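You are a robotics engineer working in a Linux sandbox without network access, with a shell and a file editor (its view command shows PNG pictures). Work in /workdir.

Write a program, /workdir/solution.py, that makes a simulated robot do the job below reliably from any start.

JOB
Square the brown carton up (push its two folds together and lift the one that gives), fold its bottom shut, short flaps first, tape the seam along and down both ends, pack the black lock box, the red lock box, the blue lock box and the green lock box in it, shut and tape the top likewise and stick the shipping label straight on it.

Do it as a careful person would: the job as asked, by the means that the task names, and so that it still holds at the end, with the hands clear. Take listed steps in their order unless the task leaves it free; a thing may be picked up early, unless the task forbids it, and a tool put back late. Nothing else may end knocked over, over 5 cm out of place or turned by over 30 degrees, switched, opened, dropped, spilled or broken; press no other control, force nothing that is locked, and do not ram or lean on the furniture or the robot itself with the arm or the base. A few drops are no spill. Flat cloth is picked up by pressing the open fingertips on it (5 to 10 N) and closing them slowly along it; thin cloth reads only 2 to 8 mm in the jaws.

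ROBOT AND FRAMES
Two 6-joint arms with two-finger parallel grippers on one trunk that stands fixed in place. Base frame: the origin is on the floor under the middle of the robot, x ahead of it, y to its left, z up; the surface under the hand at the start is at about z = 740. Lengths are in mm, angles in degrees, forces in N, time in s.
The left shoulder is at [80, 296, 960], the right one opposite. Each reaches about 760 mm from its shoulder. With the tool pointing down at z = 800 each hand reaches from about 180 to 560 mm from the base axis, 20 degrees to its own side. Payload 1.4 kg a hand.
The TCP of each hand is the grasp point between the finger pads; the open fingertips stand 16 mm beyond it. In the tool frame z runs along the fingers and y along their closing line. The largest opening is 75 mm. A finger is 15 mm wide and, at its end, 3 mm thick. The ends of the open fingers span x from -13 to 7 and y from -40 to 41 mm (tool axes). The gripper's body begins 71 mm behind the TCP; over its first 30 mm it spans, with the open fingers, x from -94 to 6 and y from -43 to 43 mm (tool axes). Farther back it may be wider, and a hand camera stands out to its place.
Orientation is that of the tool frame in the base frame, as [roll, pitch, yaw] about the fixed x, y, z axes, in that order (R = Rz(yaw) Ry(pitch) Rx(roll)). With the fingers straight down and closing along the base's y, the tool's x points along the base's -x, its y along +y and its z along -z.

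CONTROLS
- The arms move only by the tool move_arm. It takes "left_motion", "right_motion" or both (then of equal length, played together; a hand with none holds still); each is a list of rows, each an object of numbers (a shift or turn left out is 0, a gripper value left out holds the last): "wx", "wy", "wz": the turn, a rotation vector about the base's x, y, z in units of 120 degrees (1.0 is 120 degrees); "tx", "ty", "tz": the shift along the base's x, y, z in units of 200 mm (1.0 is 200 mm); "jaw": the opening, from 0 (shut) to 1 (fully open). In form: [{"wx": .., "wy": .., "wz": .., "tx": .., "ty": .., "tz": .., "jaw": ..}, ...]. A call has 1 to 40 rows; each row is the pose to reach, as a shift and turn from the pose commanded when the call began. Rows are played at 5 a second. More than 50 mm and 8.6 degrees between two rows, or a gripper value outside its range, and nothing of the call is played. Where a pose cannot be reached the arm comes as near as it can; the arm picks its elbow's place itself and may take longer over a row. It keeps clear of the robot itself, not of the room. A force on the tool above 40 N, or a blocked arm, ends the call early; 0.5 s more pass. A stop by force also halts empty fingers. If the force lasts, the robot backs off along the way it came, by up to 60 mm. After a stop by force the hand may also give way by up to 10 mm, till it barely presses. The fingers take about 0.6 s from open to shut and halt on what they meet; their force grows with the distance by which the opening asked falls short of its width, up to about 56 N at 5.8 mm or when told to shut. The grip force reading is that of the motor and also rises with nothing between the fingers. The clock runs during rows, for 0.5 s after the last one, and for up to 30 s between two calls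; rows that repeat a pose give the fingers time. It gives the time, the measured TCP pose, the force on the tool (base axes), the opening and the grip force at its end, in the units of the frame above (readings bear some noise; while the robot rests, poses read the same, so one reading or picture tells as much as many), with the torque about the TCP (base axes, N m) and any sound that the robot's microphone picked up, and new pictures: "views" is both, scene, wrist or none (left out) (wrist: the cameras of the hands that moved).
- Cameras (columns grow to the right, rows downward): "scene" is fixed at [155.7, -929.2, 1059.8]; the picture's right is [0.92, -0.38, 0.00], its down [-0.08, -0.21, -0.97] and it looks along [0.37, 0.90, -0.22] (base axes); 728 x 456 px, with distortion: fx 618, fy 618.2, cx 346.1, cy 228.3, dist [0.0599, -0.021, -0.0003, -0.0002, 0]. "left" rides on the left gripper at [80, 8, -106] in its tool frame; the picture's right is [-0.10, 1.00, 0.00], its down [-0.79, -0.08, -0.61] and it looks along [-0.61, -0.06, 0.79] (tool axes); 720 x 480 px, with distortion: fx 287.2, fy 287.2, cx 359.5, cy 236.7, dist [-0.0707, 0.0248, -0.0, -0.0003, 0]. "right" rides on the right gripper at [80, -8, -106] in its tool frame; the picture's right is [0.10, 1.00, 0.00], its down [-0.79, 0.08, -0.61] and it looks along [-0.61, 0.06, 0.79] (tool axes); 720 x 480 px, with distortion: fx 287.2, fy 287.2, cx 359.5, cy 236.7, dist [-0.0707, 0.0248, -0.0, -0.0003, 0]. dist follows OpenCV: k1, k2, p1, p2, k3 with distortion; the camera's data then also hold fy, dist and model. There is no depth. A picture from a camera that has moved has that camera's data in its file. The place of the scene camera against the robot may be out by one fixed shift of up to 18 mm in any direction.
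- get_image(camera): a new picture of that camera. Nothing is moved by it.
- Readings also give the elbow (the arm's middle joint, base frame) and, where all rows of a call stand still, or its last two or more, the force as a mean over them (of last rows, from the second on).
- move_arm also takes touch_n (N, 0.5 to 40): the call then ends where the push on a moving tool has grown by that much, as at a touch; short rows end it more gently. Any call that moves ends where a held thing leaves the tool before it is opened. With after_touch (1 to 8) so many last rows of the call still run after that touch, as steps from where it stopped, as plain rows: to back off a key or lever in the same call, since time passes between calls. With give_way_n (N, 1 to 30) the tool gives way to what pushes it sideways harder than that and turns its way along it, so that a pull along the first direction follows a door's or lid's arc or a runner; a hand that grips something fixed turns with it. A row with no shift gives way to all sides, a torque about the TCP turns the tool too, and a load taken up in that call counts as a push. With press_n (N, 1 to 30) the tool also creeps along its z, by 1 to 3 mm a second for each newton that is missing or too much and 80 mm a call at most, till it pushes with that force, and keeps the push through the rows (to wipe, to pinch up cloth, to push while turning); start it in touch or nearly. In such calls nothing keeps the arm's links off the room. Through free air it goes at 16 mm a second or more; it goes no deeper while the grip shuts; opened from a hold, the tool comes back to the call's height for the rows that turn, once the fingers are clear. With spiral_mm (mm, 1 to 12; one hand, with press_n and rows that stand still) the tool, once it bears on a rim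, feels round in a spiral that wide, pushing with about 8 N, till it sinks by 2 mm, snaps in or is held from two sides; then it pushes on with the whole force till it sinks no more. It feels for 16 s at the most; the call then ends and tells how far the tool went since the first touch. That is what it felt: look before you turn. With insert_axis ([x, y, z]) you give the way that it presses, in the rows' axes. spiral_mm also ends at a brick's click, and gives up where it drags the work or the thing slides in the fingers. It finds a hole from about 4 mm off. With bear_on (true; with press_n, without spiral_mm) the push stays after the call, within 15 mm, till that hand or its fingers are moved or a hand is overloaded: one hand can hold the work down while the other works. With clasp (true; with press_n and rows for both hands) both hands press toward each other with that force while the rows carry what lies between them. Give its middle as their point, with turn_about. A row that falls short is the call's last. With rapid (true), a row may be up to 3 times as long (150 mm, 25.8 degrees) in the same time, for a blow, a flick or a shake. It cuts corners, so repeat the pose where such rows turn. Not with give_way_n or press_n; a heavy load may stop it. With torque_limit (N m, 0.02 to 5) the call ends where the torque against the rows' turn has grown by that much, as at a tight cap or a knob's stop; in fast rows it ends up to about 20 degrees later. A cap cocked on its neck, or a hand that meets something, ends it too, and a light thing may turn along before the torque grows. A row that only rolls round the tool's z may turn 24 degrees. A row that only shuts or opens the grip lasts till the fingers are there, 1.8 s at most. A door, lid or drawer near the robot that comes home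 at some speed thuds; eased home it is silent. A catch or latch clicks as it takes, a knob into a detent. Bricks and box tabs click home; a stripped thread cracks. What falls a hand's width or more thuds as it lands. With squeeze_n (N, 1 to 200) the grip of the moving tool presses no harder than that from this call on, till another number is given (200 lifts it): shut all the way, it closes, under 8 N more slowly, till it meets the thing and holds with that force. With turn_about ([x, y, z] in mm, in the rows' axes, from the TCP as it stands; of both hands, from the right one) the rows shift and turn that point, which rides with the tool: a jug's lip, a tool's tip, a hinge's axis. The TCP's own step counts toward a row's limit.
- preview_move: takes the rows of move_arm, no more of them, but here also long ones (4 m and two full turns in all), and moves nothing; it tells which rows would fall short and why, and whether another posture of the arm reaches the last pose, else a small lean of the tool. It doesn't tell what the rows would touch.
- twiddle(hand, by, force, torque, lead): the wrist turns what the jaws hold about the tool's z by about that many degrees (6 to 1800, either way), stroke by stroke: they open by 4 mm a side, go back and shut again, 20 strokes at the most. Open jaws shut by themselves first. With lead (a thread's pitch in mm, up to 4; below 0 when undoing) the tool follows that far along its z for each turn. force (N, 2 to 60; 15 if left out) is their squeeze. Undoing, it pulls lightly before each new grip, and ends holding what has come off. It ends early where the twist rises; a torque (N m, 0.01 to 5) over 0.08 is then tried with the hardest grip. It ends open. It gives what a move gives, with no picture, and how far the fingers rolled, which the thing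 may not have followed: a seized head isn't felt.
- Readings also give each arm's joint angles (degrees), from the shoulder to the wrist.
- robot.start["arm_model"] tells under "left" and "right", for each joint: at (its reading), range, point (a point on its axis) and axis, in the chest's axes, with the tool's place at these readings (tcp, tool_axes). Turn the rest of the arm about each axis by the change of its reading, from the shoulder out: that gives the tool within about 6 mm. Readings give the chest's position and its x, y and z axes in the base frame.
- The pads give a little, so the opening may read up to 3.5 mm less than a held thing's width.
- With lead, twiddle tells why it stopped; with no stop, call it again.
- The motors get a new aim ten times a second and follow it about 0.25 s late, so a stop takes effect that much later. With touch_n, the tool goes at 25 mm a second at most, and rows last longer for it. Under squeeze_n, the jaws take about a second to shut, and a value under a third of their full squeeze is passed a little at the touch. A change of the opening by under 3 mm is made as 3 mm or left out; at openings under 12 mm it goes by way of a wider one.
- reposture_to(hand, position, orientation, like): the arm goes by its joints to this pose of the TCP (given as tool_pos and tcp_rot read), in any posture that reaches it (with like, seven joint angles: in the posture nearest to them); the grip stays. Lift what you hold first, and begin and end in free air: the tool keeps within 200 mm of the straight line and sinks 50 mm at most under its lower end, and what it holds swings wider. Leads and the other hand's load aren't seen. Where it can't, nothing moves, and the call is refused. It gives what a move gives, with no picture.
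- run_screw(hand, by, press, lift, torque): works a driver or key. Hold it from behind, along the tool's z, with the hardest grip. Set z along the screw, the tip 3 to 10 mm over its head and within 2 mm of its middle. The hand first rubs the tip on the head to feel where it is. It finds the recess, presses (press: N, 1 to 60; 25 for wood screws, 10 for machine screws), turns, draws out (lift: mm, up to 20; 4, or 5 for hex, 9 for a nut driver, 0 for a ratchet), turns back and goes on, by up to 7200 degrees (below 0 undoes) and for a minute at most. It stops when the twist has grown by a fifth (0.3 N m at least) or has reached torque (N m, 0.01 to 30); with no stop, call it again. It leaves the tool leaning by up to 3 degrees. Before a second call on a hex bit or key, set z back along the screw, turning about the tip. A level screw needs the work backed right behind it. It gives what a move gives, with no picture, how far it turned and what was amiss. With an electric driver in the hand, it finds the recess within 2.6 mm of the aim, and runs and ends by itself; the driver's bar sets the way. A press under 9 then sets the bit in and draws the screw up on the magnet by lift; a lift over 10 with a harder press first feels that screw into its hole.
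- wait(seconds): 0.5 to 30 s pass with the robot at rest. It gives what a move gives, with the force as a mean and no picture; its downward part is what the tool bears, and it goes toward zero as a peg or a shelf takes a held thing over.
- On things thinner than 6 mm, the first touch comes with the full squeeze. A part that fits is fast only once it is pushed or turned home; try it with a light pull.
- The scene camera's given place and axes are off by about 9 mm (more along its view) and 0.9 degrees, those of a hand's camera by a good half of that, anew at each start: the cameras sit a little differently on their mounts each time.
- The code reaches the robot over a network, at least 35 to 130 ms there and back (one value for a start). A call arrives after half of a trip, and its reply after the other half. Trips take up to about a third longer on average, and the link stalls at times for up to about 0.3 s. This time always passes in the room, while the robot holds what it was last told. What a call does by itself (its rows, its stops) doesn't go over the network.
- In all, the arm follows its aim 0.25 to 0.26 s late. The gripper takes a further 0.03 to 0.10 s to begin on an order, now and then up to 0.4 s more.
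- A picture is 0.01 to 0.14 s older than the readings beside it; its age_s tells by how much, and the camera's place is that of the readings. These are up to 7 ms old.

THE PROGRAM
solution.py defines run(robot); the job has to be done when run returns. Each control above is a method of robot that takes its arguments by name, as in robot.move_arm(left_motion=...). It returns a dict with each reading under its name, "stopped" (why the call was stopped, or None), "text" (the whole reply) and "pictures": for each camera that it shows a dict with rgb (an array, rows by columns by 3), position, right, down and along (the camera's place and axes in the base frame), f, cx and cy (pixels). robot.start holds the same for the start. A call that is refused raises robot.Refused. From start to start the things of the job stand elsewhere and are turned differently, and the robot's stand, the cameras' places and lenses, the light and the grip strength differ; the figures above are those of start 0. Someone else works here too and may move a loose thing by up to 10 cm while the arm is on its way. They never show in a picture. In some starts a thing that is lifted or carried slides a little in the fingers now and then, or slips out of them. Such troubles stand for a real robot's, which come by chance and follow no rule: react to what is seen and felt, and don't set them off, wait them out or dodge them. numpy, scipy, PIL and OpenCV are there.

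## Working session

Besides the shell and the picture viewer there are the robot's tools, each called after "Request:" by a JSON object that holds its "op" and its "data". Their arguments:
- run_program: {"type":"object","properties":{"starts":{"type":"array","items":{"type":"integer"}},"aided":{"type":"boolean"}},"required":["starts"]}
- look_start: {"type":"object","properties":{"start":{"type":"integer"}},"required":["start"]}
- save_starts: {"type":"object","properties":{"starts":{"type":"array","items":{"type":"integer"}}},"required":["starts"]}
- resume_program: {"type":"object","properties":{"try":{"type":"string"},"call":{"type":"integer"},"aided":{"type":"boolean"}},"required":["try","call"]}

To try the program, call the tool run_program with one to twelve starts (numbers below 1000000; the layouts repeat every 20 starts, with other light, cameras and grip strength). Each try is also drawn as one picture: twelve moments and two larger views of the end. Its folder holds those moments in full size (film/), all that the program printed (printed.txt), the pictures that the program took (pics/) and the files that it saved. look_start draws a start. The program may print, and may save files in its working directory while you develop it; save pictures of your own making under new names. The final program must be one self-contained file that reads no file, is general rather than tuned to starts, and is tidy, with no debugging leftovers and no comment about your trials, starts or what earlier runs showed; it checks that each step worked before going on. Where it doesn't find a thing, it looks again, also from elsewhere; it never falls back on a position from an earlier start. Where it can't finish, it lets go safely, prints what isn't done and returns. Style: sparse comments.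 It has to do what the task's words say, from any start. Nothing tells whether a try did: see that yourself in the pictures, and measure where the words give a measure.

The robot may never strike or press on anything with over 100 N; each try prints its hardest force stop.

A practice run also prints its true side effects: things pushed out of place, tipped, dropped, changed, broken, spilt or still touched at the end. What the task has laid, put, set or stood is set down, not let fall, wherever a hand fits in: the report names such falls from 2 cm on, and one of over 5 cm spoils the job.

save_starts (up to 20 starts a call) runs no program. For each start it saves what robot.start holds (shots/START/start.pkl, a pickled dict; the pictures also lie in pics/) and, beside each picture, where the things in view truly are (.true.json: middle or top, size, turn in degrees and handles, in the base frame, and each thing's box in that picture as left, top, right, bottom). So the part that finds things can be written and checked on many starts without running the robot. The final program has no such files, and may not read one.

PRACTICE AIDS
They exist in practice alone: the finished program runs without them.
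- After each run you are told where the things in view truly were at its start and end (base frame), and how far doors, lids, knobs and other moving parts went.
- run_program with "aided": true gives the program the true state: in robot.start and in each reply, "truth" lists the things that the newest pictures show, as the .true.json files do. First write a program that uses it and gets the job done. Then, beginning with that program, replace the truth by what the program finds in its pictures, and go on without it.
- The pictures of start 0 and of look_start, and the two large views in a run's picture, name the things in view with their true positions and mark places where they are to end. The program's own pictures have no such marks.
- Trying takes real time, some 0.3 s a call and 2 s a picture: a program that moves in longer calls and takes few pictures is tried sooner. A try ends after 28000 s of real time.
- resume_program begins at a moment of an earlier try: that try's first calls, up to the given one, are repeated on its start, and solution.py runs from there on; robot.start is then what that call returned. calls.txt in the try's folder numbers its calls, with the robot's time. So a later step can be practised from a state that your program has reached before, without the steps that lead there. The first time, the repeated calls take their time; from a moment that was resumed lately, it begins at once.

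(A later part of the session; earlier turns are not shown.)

```bash
cd /workdir/dev; ls -la; wc -l core.py vision.py sight.py space.py motion.py find.py boxes.py job.py gun.py fold.py pack.py label.py main.py rig.py; cat build.sh; cat main.py
```

```text
total 756
drwxr-xr-x  2 agent agent   4096 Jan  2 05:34 .
drwxr-xr-x 10 agent agent   4096 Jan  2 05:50 ..
-rw-r--r--  1 agent agent 141348 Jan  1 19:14 bound.pkl
-rw-r--r--  1 agent agent   7747 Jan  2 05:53 boxes.py
-rwxr-xr-x  1 agent agent    210 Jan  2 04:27 build.sh
-rw-r--r--  1 agent agent   1598 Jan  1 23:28 bx.py
-rw-r--r--  1 agent agent    581 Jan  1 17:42 cal0.pkl
-rw-r--r--  1 agent agent    581 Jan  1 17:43 cal1.pkl
-rw-r--r--  1 agent agent    581 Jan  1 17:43 cal11.pkl
-rw-r--r--  1 agent agent   1757 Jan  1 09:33 camerr.py
-rw-r--r--  1 agent agent    953 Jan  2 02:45 chk.py
-rw-r--r--  1 agent agent    901 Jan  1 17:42 chk2.py
-rw-r--r--  1 agent agent   6481 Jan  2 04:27 core.py
-rw-r--r--  1 agent agent   5087 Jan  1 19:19 core_old.py
-rwxr-xr-x  1 agent agent    400 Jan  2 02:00 dr.sh
-rw-r--r--  1 agent agent   2642 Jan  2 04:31 dry.py
-rw-r--r--  1 agent agent    963 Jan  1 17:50 e1.py
-rw-r--r--  1 agent agent    337 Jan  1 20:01 e10.py
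-rw-r--r--  1 agent agent   1175 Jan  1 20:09 e11.py
-rw-r--r--  1 agent agent   1680 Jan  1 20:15 e12.py
-rw-r--r--  1 agent agent    191 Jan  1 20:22 e13.py
-rw-r--r--  1 agent agent    910 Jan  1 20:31 e14.py
-rw-r--r--  1 agent agent    723 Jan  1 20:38 e15.py
-rw-r--r--  1 agent agent    824 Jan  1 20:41 e16.py
-rw-r--r--  1 agent agent    633 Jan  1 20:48 e17.py
-rw-r--r--  1 agent agent    981 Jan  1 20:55 e18.py
-rw-r--r--  1 agent agent   1375 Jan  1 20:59 e19.py
-rw-r--r--  1 agent agent   1067 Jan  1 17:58 e2.py
-rw-r--r--  1 agent agent    478 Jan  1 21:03 e20.py
-rw-r--r--  1 agent agent   1137 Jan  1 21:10 e21.py
-rw-r--r--  1 agent agent    573 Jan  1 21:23 e22.py
-rw-r--r--  1 agent agent    419 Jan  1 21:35 e23.py
-rw-r--r--  1 agent agent    382 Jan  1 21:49 e24.py
-rw-r--r--  1 agent agent    983 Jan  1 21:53 e25.py
-rw-r--r--  1 agent agent   1289 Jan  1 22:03 e26.py
-rw-r--r--  1 agent agent    979 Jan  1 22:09 e27.py
-rw-r--r--  1 agent agent   1017 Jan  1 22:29 e28.py
-rw-r--r--  1 agent agent    535 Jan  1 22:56 e29.py
-rw-r--r--  1 agent agent    968 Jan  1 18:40 e3.py
-rw-r--r--  1 agent agent    507 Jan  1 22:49 e30.py
-rw-r--r--  1 agent agent    177 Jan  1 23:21 e31.py
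-rw-r--r--  1 agent agent    671 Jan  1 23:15 e32.py
-rw-r--r--  1 agent agent    324 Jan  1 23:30 e33.py
-rw-r--r--  1 agent agent   1357 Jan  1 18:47 e4.py
-rw-r--r--  1 agent agent    195 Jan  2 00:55 e40.py
-rw-r--r--  1 agent agent    373 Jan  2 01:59 e41.py
-rw-r--r--  1 agent agent    477 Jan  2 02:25 e42.py
-rw-r--r--  1 agent agent    192 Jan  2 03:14 e43.py
-rw-r--r--  1 agent agent    626 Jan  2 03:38 e44.py
-rw-r--r--  1 agent agent    418 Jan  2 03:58 e45.py
-rw-r--r--  1 agent agent    727 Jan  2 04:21 e46.py
-rw-r--r--  1 agent agent    855 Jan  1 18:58 e5.py
-rw-r--r--  1 agent agent     76 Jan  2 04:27 e50.py
-rw-r--r--  1 agent agent    978 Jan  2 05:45 e51.py
-rw-r--r--  1 agent agent   1321 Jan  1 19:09 e6.py
-rw-r--r--  1 agent agent    571 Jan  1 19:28 e7.py
-rw-r--r--  1 agent agent   1541 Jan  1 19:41 e8.py
-rw-r--r--  1 agent agent   1148 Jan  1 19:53 e9.py
-rw-r--r--  1 agent agent   1105 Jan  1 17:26 e_cal.py
-rw-r--r--  1 agent agent    265 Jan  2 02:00 ed.py
-rw-r--r--  1 agent agent  14233 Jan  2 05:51 find.py
-rw-r--r--  1 agent agent   2955 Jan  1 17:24 fit1.py
-rw-r--r--  1 agent agent  11308 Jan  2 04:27 fold.py
-rw-r--r--  1 agent agent   8743 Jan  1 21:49 fold_old.py
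-rw-r--r--  1 agent agent    738 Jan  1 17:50 fr.py
-rw-r--r--  1 agent agent  10231 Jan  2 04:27 gun.py
-rw-r--r--  1 agent agent  16031 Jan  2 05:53 job.py
-rw-r--r--  1 agent agent   2082 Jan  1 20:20 job_clasp_old.py
-rw-r--r--  1 agent agent    855 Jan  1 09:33 kin0.py
-rw-r--r--  1 agent agent    797 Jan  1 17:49 kp.py
-rw-r--r--  1 agent agent   7149 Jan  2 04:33 label.py
-rwxr-xr-x  1 agent agent    348 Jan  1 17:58 last.sh
-rw-r--r--  1 agent agent   1834 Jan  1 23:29 lay.py
-rw-r--r--  1 agent agent  72875 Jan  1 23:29 layouts.pkl
-rw-r--r--  1 agent agent    495 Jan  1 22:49 lg.py
-rw-r--r--  1 agent agent   4403 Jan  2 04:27 lib.py
-rw-r--r--  1 agent agent   2753 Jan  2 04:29 main.py
-rw-r--r--  1 agent agent    945 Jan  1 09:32 mont.py
-rw-r--r--  1 agent agent  16376 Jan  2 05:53 motion.py
-rw-r--r--  1 agent agent   7209 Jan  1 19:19 motion_old.py
-rwxr-xr-x  1 agent agent    354 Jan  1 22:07 o.sh
-rw-r--r--  1 agent agent    977 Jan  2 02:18 ov.py
-rw-r--r--  1 agent agent    792 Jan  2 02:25 p1.py
-rw-r--r--  1 agent agent   8873 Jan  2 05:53 pack.py
-rw-r--r--  1 agent agent    648 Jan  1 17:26 pick_cal.py
-rw-r--r--  1 agent agent    738 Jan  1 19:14 pv.py
-rw-r--r--  1 agent agent   1801 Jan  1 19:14 pv2.py
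-rw-r--r--  1 agent agent   1982 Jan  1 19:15 pv3.py
-rw-r--r--  1 agent agent    734 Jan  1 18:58 r1.py
-rw-r--r--  1 agent agent   1049 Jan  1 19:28 r2.py
-rw-r--r--  1 agent agent   1118 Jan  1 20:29 r3.py
-rw-r--r--  1 agent agent    499 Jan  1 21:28 r4.py
-rw-r--r--  1 agent agent    535 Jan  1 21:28 r5.py
-rw-r--r--  1 agent agent   1338 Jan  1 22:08 r6.py
-rw-r--r--  1 agent agent   1405 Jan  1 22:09 r7.py
-rw-r--r--  1 agent agent  10240 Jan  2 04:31 rig.py
-rw-r--r--  1 agent agent   6879 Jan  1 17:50 rig0.py
-rwxr-xr-x  1 agent agent    518 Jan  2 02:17 s.sh
-rw-r--r--  1 agent agent   1875 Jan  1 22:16 scan.py
-rw-r--r--  1 agent agent   5759 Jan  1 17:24 sfm.py
-rw-r--r--  1 agent agent  11143 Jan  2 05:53 sight.py
-rw-r--r--  1 agent agent   2345 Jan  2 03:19 space.py
-rw-r--r--  1 agent agent    975 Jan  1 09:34 t_ik.py
-rw-r--r--  1 agent agent   1238 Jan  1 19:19 t_sp.py
-rw-r--r--  1 agent agent    971 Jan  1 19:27 t_sp2.py
-rw-r--r--  1 agent agent    734 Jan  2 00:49 t_sv.py
-rw-r--r--  1 agent agent  10323 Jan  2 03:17 vision.py
   196 core.py
   214 vision.py
   208 sight.py
    50 space.py
   342 motion.py
   265 find.py
   141 boxes.py
   260 job.py
   185 gun.py
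   193 fold.py
   148 pack.py
   141 label.py
    61 main.py
   192 rig.py
  2596 total
#!/bin/bash
cd /workdir/dev; cat core.py vision.py sight.py space.py motion.py find.py boxes.py job.py gun.py fold.py pack.py label.py main.py rig.py "$@" > ../solution.py; python3 -m py_compile ../solution.py


class Packer(LabelJob):
    def let_go(self):
        """Takes the force off, backs both hands away and sets down what they hold."""
        self.stay(*HANDS, push={h: 0 * Z for h in HANDS}, hold=2)
        for h, arm in self.arms.items():
            arm.point = TIP
            if arm.load is None and .8 < arm.width < 8:
                self.stay(h, jaw={h: 26}, hold=2)
            for goal in (lambda: self.above(h, 15) @ pose(-25 * Z), lambda: self.above(h, 70)):
                with suppress(Failed):
                    self.go(**{h: goal()}, speed=60)
        if self.carrying == 'gun':
            self.lay_gun(self.gun)
        elif self.carrying in COLOURS:
            self.put_away()
        self.park(*HANDS)

    def seal(self):
        """Folds the upper end shut and tapes it; once more where the tape broke or a flap springs up."""
        for attempt in range(2):
            self.ready_gun()
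            self.find_carton()
            if self.is_shut():
                self.press_shut()
            else:
                self.fold_short()
                self.fold_long()
            self.fetch_gun()
            whole = self.tape()
            self.lay_gun(self.gun)
            self.find_carton()
            print('sealed', whole, self.is_shut())
            if whole and self.is_shut():
                return
        if not self.is_shut():
            raise Failed('the tape does not hold')

    def steps(self):
        return (('looking the table over', self.survey), ('making room', self.choose_work_place), ('squaring the carton up', self.square),
                ('standing it on end', self.stand_up), ('folding and taping the bottom', self.seal), ('turning it over', self.turn_over),
                ('packing the boxes', self.pack), ('folding and taping the top', self.seal), ('putting the tape gun back', self.return_gun),
                ('labelling', self.put_label_on), ('clearing the hands', lambda: self.park(*HANDS)))

    def work_through(self, first=0, last=99):
        steps = self.steps()
        for k, (name, step) in list(enumerate(steps))[first:last]:
            for attempt in range(3):
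                try:
                    self.stage = k
                    print('STEP', k, name, self.count, self.reply['time'], round(time.process_time()))
                    step()
                    break
                except (Failed, self.robot.Refused) as trouble:
                    print(f'TROUBLE with {name}: {trouble}', self.count)
                    with suppress(Failed, self.robot.Refused):
                        self.let_go()
            else:
                return print('Not done: ' + ', '.join(name for name, step in steps[k:]))
        print('DONE', self.count, self.reply['time'])
```

```bash
cd /workdir/dev; cat fold.py; cat gun.py
```

```text
SHORT_STEPS = np.array([-22, -22, 0, 20, 35, 50, 70, 90, 105, 118])
LONG_STEPS = np.array([-15, -15, 0, 15, 30, 44, 58, 74, 90])
PINCH_STEPS = np.array([0, 15, 27, 38, 45, 52])
HOLD_STEPS, HOLD_WIDTH = np.array([10, 10, 28, 45, 60, 75, 90]), 40
SPREAD = 70
FOOT = np.array([-52, 0, -16.5])
SHORT_FLAPS = ('carton inside', 'carton flap 090', 'carton flap 270')


class FoldJob(GunJob):
    def set_flaps(self, *flaps):
        self.put_carton(self.carton, flaps, self.below)

    def flap_ways(self, side, angles, along, both=False):
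        """Ways of pushing a flap through these angles with the shut fingertips, or both spread along it, and how good each is."""
        inward, sideways, roll, change = combinations(np.arange(-40, 41, 10), [0] if both else np.arange(-45, 46, 15),
                                                      np.arange(0, 360, 180 if both else 30), [0, .5])
        lean = 1 - change[:, None] * np.clip(angles / angles[-1], 0, 1)
        R = turn(Y, inward[:, None] * lean) @ turn(X, sideways[:, None] * lean) @ (DOWN @ turn(Z, roll))[:, None]
        ways = self.on_flap(side, angles, along, self.carton[:3, :3] @ turn(Z, side) @ R)
        ways[:, 0, 2, 3] += 45
        self.info = np.c_[inward, sideways, roll, change]
        return ways, -np.abs(inward - 25 + angles[2]) / 6 - np.abs(sideways) / 15

    def foot_ways(self, side):
        """Ways of pressing both short flaps down with the long edge of the fingers, leaving room for one long flap."""
        lean, way_round, skew, x = combinations(np.arange(-40, 41, 10), [90, -90], [-20, -10, 0, 10, 20], [-10, -20, -30])
        R = turn(Y, lean) @ turn(Z, way_round + skew) @ DOWN @ turn(Y, 34)
        feet = self.carton @ pose(R=turn(Z, side)) @ tip_at(x[:, None] * X + (TALL / 2 - 8) * Z, R, FOOT)
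        self.info = np.c_[lean, way_round, skew, x]
        return shifted(feet[:, None], np.array([95, 45, 0, 0, 0, 0, 30, 95])[:, None] * Z), -np.abs(lean) / 10 - np.abs(skew) / 10

    def pinch_ways(self, side):
        """Ways of taking a flap by a corner, turning it inward and letting it go."""
        end, y, swing, roll = combinations([1, -1], [70, 80, 90, 98], np.arange(30, 81, 10), [90, -90])
        grips = pose(np.c_[0 * y, end * y, 0 * y + 56], turn(X, -end * swing) @ DOWN @ turn(Z, roll))
        ways = self.carton @ flap_pose(side, np.r_[0, PINCH_STEPS, PINCH_STEPS[2]]) @ grips[:, None]
        ways[:, [0, -1]] = ways[:, [0, -1]] @ pose(-65 * Z)
        self.info = np.c_[end, y, swing, roll]
        return ways, -np.abs(y - 80) / 10

    def hold_ways(self, side):
        """Ways of pressing the last flap down and holding both, a finger on either side of the seam."""
        tilt, way_round, y = combinations(np.arange(20, 61, 5), [90, -90], [40, 50, 60, 70, 80])
        R = self.carton[:3, :3] @ turn(-X, tilt) @ turn(Z, way_round) @ DOWN
        tips = apply(self.carton @ flap_pose(side, HOLD_STEPS), [3.5, 0, 55]) - (HOLD_WIDTH / 2 + 1.5) * self.carton[:3, :3] @ heading(side)
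        tips[0, 2] += 45
        self.hinfo = np.c_[tilt, way_round, y]
        return tip_at(tips + y[:, None, None] * self.carton[:3, 1], R[:, None], [0, 0, 15]), -np.abs(tilt - 45) / 10 - y / 3

    def plan_long(self):
        options, flaps = [], self.flaps.values()
        for side in (0, 180):
            ways, bonus = self.pinch_ways(side); wi = self.info
            feet, ease = self.foot_ways(side); fi = self.info
            self.set_flaps(-5, 98, -5, 98)
            ranks = {'left': self.ranked('left', ways, ('carton inside', f'carton flap {side:03}'), 4, bonus, most=6, count=80)}
            self.set_flaps(*np.roll([42, 90, -10, 90], side // 90))
            ranks['right'] = self.ranked('right', feet, SHORT_FLAPS, 0, ease, most=8, count=40)
            score, i, j = self.pair({'right': feet, 'left': ways[:, [0, 1, 1, 2, 3, 4, 4, 4]]}, ranks)
            if i is not None:
                options.append((score, side, ways[i], feet[j], wi[i], fi[j]))
        self.set_flaps(*flaps)
        return sorted(options, key=lambda o: -o[0])

    def bear(self, side, angle, force):
        return -force * (self.carton @ flap_pose(side, angle))[:3, 0]

    def plan_short(self):
        ways, ranks, info = {}, {}, {}
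        for h, side in zip(HANDS, (90, 270)):
            ways[h], bonus = self.flap_ways(side, SHORT_STEPS, 0, h == 'left')
            ranks[h] = self.ranked(h, ways[h], SHORT_FLAPS, SPREAD * (h == 'left'), bonus, count=60)
            info[h] = self.info
        score, i, j = self.pair(ways, ranks, (SPREAD, 0))
        if i is None:
            raise Failed('no room to fold the short flaps')
        print('short', score, info['left'][i], info['right'][j])
        return {'left': ways['left'][i], 'right': ways['right'][j]}

    def fold_short(self):
        """Both short flaps are pushed over at once, so that the forces cancel; spread fingers keep the walls square."""
        for attempt in range(4):
            ways = self.plan_short()
            at = lambda k: {h: ways[h][k] for h in HANDS}
            if self.arrive(at(0), self.find_carton, jaw={'left': SPREAD, 'right': 0}):
                break
        else:
            raise Failed('the carton does not stay in its place')
        self.go(**at(1), speed=80)
        self.go(**at(2), speed=40)
        for k, force in enumerate((4.5, 4.5, 4.5, 3.5, 2.5, 2.5, 2.5), 3):
            push = {h: self.bear(side, SHORT_STEPS[k], force) for h, side in zip(HANDS, (90, 270))}
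            self.go(**at(k), speed=45, push=push, hold=1 + 15 * (k == len(SHORT_STEPS) - 1))
            self.state(self.count, SHORT_STEPS[k], *[apply(inv(self.arms[h].goal), self.arms[h].tip) - TIP for h in HANDS], self.left.exerted(), self.right.exerted())
        self.go(**at([8, 7, 6]), speed=70, push={h: 0 * Z for h in HANDS})
        self.go(**{h: self.above(h, 60) for h in HANDS})
        self.set_flaps(0, 70, 0, 70)
        self.find_carton()

    def fold_long(self):
        """The right hand keeps the short flaps down while the left turns a long one over them; then the last one follows."""
        for attempt in range(4):
            options = self.plan_long()
            if not options:
                raise Failed('no room to fold the long flaps')
            score, side, pinch, foot = options[0][:4]
            print(score, side, *options[0][4:])
            if self.arrive({'left': pinch[0], 'right': foot[0]}, self.find_carton, jaw={'right': 0, 'left': 30}):
                break
        else:
            raise Failed('the carton does not stay in its place')
        self.right.point = FOOT
        self.go(left=pinch[1], right=foot[1], speed=60)
        self.go(left=pinch[1], right=foot[2], speed=40, push={'right': -4 * Z}, jaw={'left': 0}, squeeze_n=40, hold=2)
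        self.state(self.count, 'foot', self.right.exerted())
        self.go(left=pinch[2:5], spin=20, push={'left': -3 * Z}, hold=1)
        self.go(right=foot[-1], speed=80, push={'right': 0 * Z})
        self.right.point = TIP
        self.go(left=pinch[5:7], spin=20)
        self.state(self.count, 'turned')
        self.set_flaps(*np.roll([PINCH_STEPS[-1], 88, 0, 88], side // 90))
        way, hold = self.plan_last(side)
        self.push_last(180 - side, way)
        self.go(left=pinch[5:2:-1], spin=25, push={'left': 0 * Z})
        self.stay('left', jaw={'left': 26}, hold=2)
        self.go(left=pinch[7], speed=60)
        self.state(self.count, 'let go')
        self.set_flaps(*np.roll([28, 90, 90, 90], side // 90))
        self.hold_shut(side, self.carton @ hold)
        self.go(right=self.above('right', 60), push={'right': 0 * Z})
        self.state(self.count, 'held', self.left.exerted())
        self.find_carton(hands=('right',))

    def plan_last(self, side):
        """In the carton's frame: the right fingertips' way on the flap opposite, and the left ones' way to hold both down."""
        other = 180 - side
        y = np.interp(LONG_STEPS, [45, 90], [0, 1])
        ways, bonus = zip(*[self.flap_ways(other, LONG_STEPS, (a + (b - a) * y) * (1 - other / 90)) for a, b in ((20, -20), (0, -20), (-20, -35))])
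        ways, bonus = np.concatenate(ways), np.concatenate([b - 2 * k for k, b in enumerate(bonus)])
        ranks = {'right': self.ranked('right', ways, SHORT_FLAPS + (f'carton flap {other:03}', f'carton wall {other}'), 0, bonus, False, 8, 120)}
        holds, bonus = self.hold_ways(side)
        ranks['left'] = self.ranked('left', holds, 'carton', HOLD_WIDTH, bonus)
        score, i, j = self.pair({'left': holds, 'right': ways[:, [-1] * len(HOLD_STEPS)]}, ranks, (HOLD_WIDTH, 0))
        if i is None:
            raise Failed('no room to fold the last flap')
        print('last', score, self.hinfo[i], self.info[j % len(self.info)], j // len(self.info))
        return inv(self.carton) @ ways[j], inv(self.carton) @ holds[i]

    def push_last(self, side, way):
        """The fingertips stay a little ahead of the flap and press harder where it lags. The left hand's pinch tells how the carton yields."""
        pinch, force, k = self.left.goal, 7., 3
        grip, across = apply(inv(self.carton), self.left.tip), self.carton[:3, 0] @ self.left.now[:3, :3]
        self.travel(right=self.carton @ way[0])
        self.go(right=self.carton @ way[1], speed=80)
        self.go(right=self.carton @ way[2], speed=40)
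        for step in range(12):
            push = self.bear(side, LONG_STEPS[k], force)
            self.go(left=pinch, right=self.carton @ way[k], speed=45, push={'right': push, 'left': -push * [1, 1, 0] - 3 * Z}, hold=1)
            K = place([*self.left.tip[:2], bearing(self.left.now[:3, :3] @ across)], self.carton[2, 3]) @ pose(grip * [-1, -1, 0])
            self.put_carton(K, self.flaps.values(), self.below)
            x, y, z = apply(inv(self.carton @ flap_pose(side, LONG_STEPS[k])), apply(self.right.now, [-1.5, 0, 12]))
            lag = np.degrees(np.arctan2(x - 6, z))
            self.state(self.count, LONG_STEPS[k], 'lag', round(lag), 'r', round(z), round(force, 1), placing(self.carton), self.left.exerted(), self.right.exerted())
            force = np.clip(force + lag / 6, 6, 12)
            k += lag < 8
            if k == len(way):
                return self.stay('right', push={'right': -10 * Z})
        raise Failed('the last flap does not fold')

    def is_shut(self):
        return min(self.flaps.values()) > 80

    def press_shut(self):
        ways, bonus = self.hold_ways(0)
        ways = shifted(ways[:, -1:], np.array([40, 0])[:, None] * Z)
        found = self.ranked('left', ways, 'carton', HOLD_WIDTH, bonus)
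        if not found:
            raise Failed('the carton is out of reach')
        self.park('right')
        self.travel(left=ways[found[0][1], 0], jaw={'left': HOLD_WIDTH})
        self.go(left=ways[found[0][1], 1], speed=30, push={'left': -15 * Z}, hold=2)

    def hold_shut(self, side, way):
        self.travel(left=way[0], jaw={'left': HOLD_WIDTH})
        self.go(left=way[1:3], speed=60)
        for k, force in enumerate((3.5, 6, 6.5), 3):
            self.go(left=way[k], speed=45, push={'left': self.bear(side, HOLD_STEPS[k], force)})
            self.state(self.count, self.left.exerted())
        self.go(left=way[-1], speed=30, push={'left': -15 * Z}, hold=2)
        self.set_flaps(90, 90, 90, 90)


ROLLER, GUN_MASS = np.array([148., -53.5, 30.]), .44
TAPE_DEPTH = 62
WORK_GRIP = pose([-47, -19, 24], facing(0, 25, 0, 180))
GUN_BALLS = np.array([[35 + 38 * np.cos(a), 7 + 38 * np.sin(a), z, 18] for a in np.arange(0, 6.2, .63) for z in (17, 43)] +
                     [[x, -19, 29, 20] for x in (-135, -105, -75, -45)] +
                     [[x, y, z, 13] for x, y in ((148, -53.5), (126, -37), (104, -25)) for z in (13, 30, 47)])


def gun_on(S, along, up, lean):
    """The gun with its roller's axle at a place over the seam S, leaning forward from the upright."""
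    along, up, lean = np.broadcast_arrays(along, up, np.asarray(lean, float))
    return S @ pose(np.stack([along, 0 * along, up], -1), turn(Y, lean) @ np.array([[0, -1, 0], [0, 0, 1], [-1, 0, 0.]])) @ pose(-ROLLER)


def gun_ways(F, grip):
    T = F @ grip
    return np.stack([T @ pose(-65 * Z), T, shifted(T, 35 * Z)], -3)


class GunJob(Job):
    gun_used = False

    def hold_gun(self, grip):
        self.grip, self.carrying, arm = grip, 'gun', self.right
        arm.hold(grip, GUN_BALLS, [20, -8, 28], GUN_MASS)
        arm.point = apply(inv(grip), ROLLER)

    def take_gun(self, grip):
        """False where the gun is no longer where it was, or is missed."""
        there = self.arrive({'right': gun_ways(self.gun, grip)[0]}, self.find_gun, jaw={'right': 50})
        self.home = self.home if self.gun_used else self.gun
        if not there:
            return False
        way = gun_ways(self.gun, grip)
        self.go(right=way[1], speed=70, hold=1)
        self.stay('right', jaw={'right': 0}, hold=4)
        if not 18 < self.right.width < 26:
            self.stay('right', jaw={'right': 50}, hold=2)
            self.go(right=way[0], speed=100)
            return False
        self.hold_gun(grip)
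        self.gun_used = True
        self.blocks = {name: b for name, b in self.blocks.items() if not name.startswith('gun')}
        self.go(right=way[2], speed=60, hold=1, views='wrist')
        self.show_gun()
        return True

    def lay_gun(self, F):
        arm, way = self.right, gun_ways(F, self.grip)
        self.travel(right=way[2], views='wrist')
        self.show_gun()
        self.go(right=way[1], speed=40)
        self.release('right', 50)
        self.put_gun(F)
        self.go(right=way[0], speed=100)
        self.find_gun()

    def gun_places(self):
        """Places at which the gun is out of the way and can be taken for work, best first."""
        x, y, yaw = combinations(np.arange(100, 561, 20), np.arange(-680, -329, 20), np.arange(-60, 121, 10))
        F = pose(np.c_[x, y, 0 * x + TABLE], turn(Z, yaw))
        P = apply(F[:, None], GUN_BALLS[::2, :3])
        room = np.min([block_gap(P, 18, *b) for name, b in {**self.blocks, 'zone': self.zone}.items() if not name.startswith(('gun', 'table'))], 0)
        usable = (room > 20) & (self.on_table(P[:, :10]).min(1) > 20) & (self.on_table(P).min(1) > -30)
        F, bonus = F[usable], np.minimum(room, 70)[usable] / 10 - norm(F[usable, :3, 3] - self.home[:3, 3], axis=1) / 60
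        return F[[i for score, i in self.ranked('right', gun_ways(F, WORK_GRIP), ('gun', 'table'), 50, bonus)]]

    def move_gun(self, places):
        x, tilt, roll = np.transpose([(-70, 0, 0), (-66, 15, 0), (-64, 30, 0), (-47, 25, 180), (-47, 10, 180), (-47, -5, 180), (-50, -20, 180)])
        grips = pose(np.c_[x, 0 * x - 19, 0 * x + 24], facing(0, tilt, 0, roll))
        for attempt in range(4):
            found = np.reshape(self.ranked('right', gun_ways(self.gun, grips), ('gun', 'table'), 50, -np.abs(tilt) / 10), (-1, 2))
            k, j = combinations(np.arange(len(found)), np.arange(len(places)))
            score, i = found[k, 0], found[k, 1].astype(int)
            best = len(k) and self.ranked('right', gun_ways(places[j], grips[i]), ('gun', 'table'), 50, score - j / 10, count=20)
            if not best:
                raise Failed('no way to move the tape gun')
            n = best[0][1]
            print('move gun', placing(places[j[n]]), x[i[n]], tilt[i[n]], roll[i[n]], best[0][0])
            if self.take_gun(grips[i[n]]):
                return self.lay_gun(places[j[n]])
        raise Failed('the tape gun cannot be taken')

    def ready_gun(self):
        """Turns the gun on the table where the hand cannot take it for work as it lies."""
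        found = self.ranked('right', gun_ways(self.gun, WORK_GRIP)[None], ('gun', 'table'), 50)
        if not found or found[0][0] < 4:
            self.move_gun(self.gun_places())

    def return_gun(self):
        x, y, yaw = combinations([0, -12, 12], [0, -12, 12], [0, -10, 10])
        order = np.argsort(np.abs(x) + np.abs(y) + np.abs(yaw))
        for attempt in range(3):
            if near(self.gun, self.home, 25, 15):
                return
            self.move_gun((self.home @ pose(np.c_[x, y, 0 * x], turn(Z, yaw)))[order])
        raise Failed('the tape gun is not back in its place')

    def fetch_gun(self):
        for attempt in range(4):
            self.ready_gun()
            if self.take_gun(WORK_GRIP):
                return
        raise Failed('the tape gun cannot be taken')

    def roll(self, s, z, lean, force, give=0., speed=35, **options):
        """One step of the gun's roller round the carton. Contact shifts the surface's place by up to give, the readings correct the drift."""
        S, force, held = self.seam, np.asarray(force, float), self.left.tip
        change = np.abs(force - self.right.push @ S[:3, :3]) @ [1, 0, .5]
        self.go(left=self.left.goal, right=gun_on(S @ pose(self.bias + self.trim), s, z, lean) @ self.grip, speed=speed, spin=15, hold=1,
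                rows=int(change), push={'right': S[:3, :3] @ force, 'left': -.75 * force[0] * S[:3, 0] - 18 * Z}, **options)
        self.seam = S @ pose((self.left.tip - held) @ S[:3, 0] * X)
        err = apply(inv(self.seam), self.right.tip) - [s, 0, z] - self.bias
        if norm(err) < 25:
            self.bias = np.clip(self.bias + np.clip(err, -give, give) * (force != 0), -10, 10)
            self.trim = np.clip(self.trim - .6 * err * (force == 0), -12, 12)
        self.state(self.count, s, z, round(lean), 'F', self.right.exerted() @ S[:3, :3], 'err', err, 'bias', self.bias, 'trim', self.trim, 'slid', apply(inv(self.carton), self.seam[:3, 3])[1].round(1))
        self.sounds += [word for word in str(self.reply.get('heard')).split(', ') if word in ('rip', 'snap')]
        return err

    def steady(self, rights):
        """The left fingertips press the carton down beside the seam, clear of these poses of the right hand."""
        along, azimuth, tilt, roll = combinations([75, 92], np.arange(225, 276, 10), [40, 50, 60], np.arange(0, 360, 30))
        T = tip_at(apply(self.seam, np.c_[along, 0 * along - 53, 0 * along]), facing(azimuth, tilt, 0, roll))
        ways = shifted(T[:, None], np.array([30, 0])[:, None] * Z)
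        score, i = np.array(self.ranked('left', ways, 'carton', 0, -tilt / 10, count=400)).T
        i = i.astype(int)
        with self.left.supposing(push=-18 * Z), self.right.supposing(push=0 * Z):
            gap = np.min([self.arm_gap(T[i], right[None], (0, None)) for right in rights], 0)
        k = np.argmax(np.minimum(gap, 20) + score / 3)
        print('steady', gap[k], score[k], along[i[k]], azimuth[i[k]], tilt[i[k]], roll[i[k]])
        self.go(left=shifted(self.left.goal, 25 * Z), push={'left': 0 * Z}, speed=50)
        self.travel(left=ways[i[k], 0], jaw={'left': 0})
        self.go(left=shifted(T[i[k]], 2 * Z), speed=50)
        self.go(left=T[i[k]], speed=5, push={'left': -14 * Z})
        self.state(self.count, 'steady', self.left.exerted(), apply(inv(self.seam), self.left.tip))

    def tape(self):
        """Up one end, along the seam and down the other, where leaning back brings the blade onto the tape. False where the strip is not whole."""
        self.seam = self.carton @ pose((TALL / 2 + 2) * Z, turn(Z, 90))
        self.bias, self.trim, self.sounds = -4.5 * Z, np.zeros(3), []
        self.travel(right=gun_on(self.seam, -160, -55, 0) @ self.grip, views='wrist')
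        self.roll(-140, -TAPE_DEPTH, 0, 0 * X)
        self.roll(-134, -TAPE_DEPTH, 0, 0 * X)
        self.roll(-127, -TAPE_DEPTH, 0, 1.5 * X, 8)
        for z, give in ((-TAPE_DEPTH, 3), (-45, 1), (-28, 1)):
            self.roll(-125, z, 0, 5.5 * X, give)
        begun, self.sounds = 'rip' in self.sounds, []
        if self.roll(-125, -11, 0, 5.5 * X)[0] < 10:
            self.roll(-126, -10, 1, 0 * X)
            self.roll(-124, 20, 2, 0 * X)
            self.roll(-100, 20, 4, 0 * X)
            self.roll(-98, 13, 5, -2 * Z, 8)
        stops = np.array([-98, -75, -50, -35, -20, 10, 40, 70, 96])
        leans = np.interp(stops, [-100, -20, 100], [5, 10, 39])
        gaps = self.arm_gap(self.left.goal[None], gun_on(self.seam, stops, 12, leans) @ self.grip)
        print('gaps', gaps)
        for k, (s, lean) in enumerate(zip(stops, leans)):
            if k == np.clip(np.argmax(gaps < 8), 3, 5):
                self.steady(gun_on(self.seam @ pose(self.bias + self.trim), [60, 108, 134, 125, 128], [12, 17, 5, -62, -62], [30, 42, 45, 47, 31]) @ self.grip)
            self.roll(s, 12, lean, -6 * Z, 2)
        self.roll(108, 17, 42, 0 * X)
        self.bias[0] = 0
        for attempt in range(3):
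            self.roll(135, 14, 44, 0 * X)
            if self.roll(136, -11, 46, 0 * X)[2] < 10:
                break
            self.seam, self.trim[2] = self.seam @ pose(10 * X), 0
        self.roll(126, -11, 47, -1.5 * X, 8)
        for z in (-11, -28):
            self.roll(125, z, 47, -6 * X, 2)
        whole, self.sounds = begun and 'snap' not in self.sounds and len(self.sounds) > 6, []
        for z in (-45, -TAPE_DEPTH):
            self.roll(125, z, 47, -6 * X, 2)
        whole &= 'rip' in self.sounds
        for s, lean in ((125, 41), (126, 36), (128, 31)):
            self.roll(s, -TAPE_DEPTH, lean, -5 * X)
            if self.sounds[-1:] == ['snap']:
                break
        self.roll(135, -TAPE_DEPTH, lean, 0 * X)
        self.go(right=gun_on(self.seam, [160, 160], [-55, 40], [38, 25]) @ self.grip)
        self.go(left=self.above('left', 30), push={'left': 0 * Z}, speed=60)
        return whole
```

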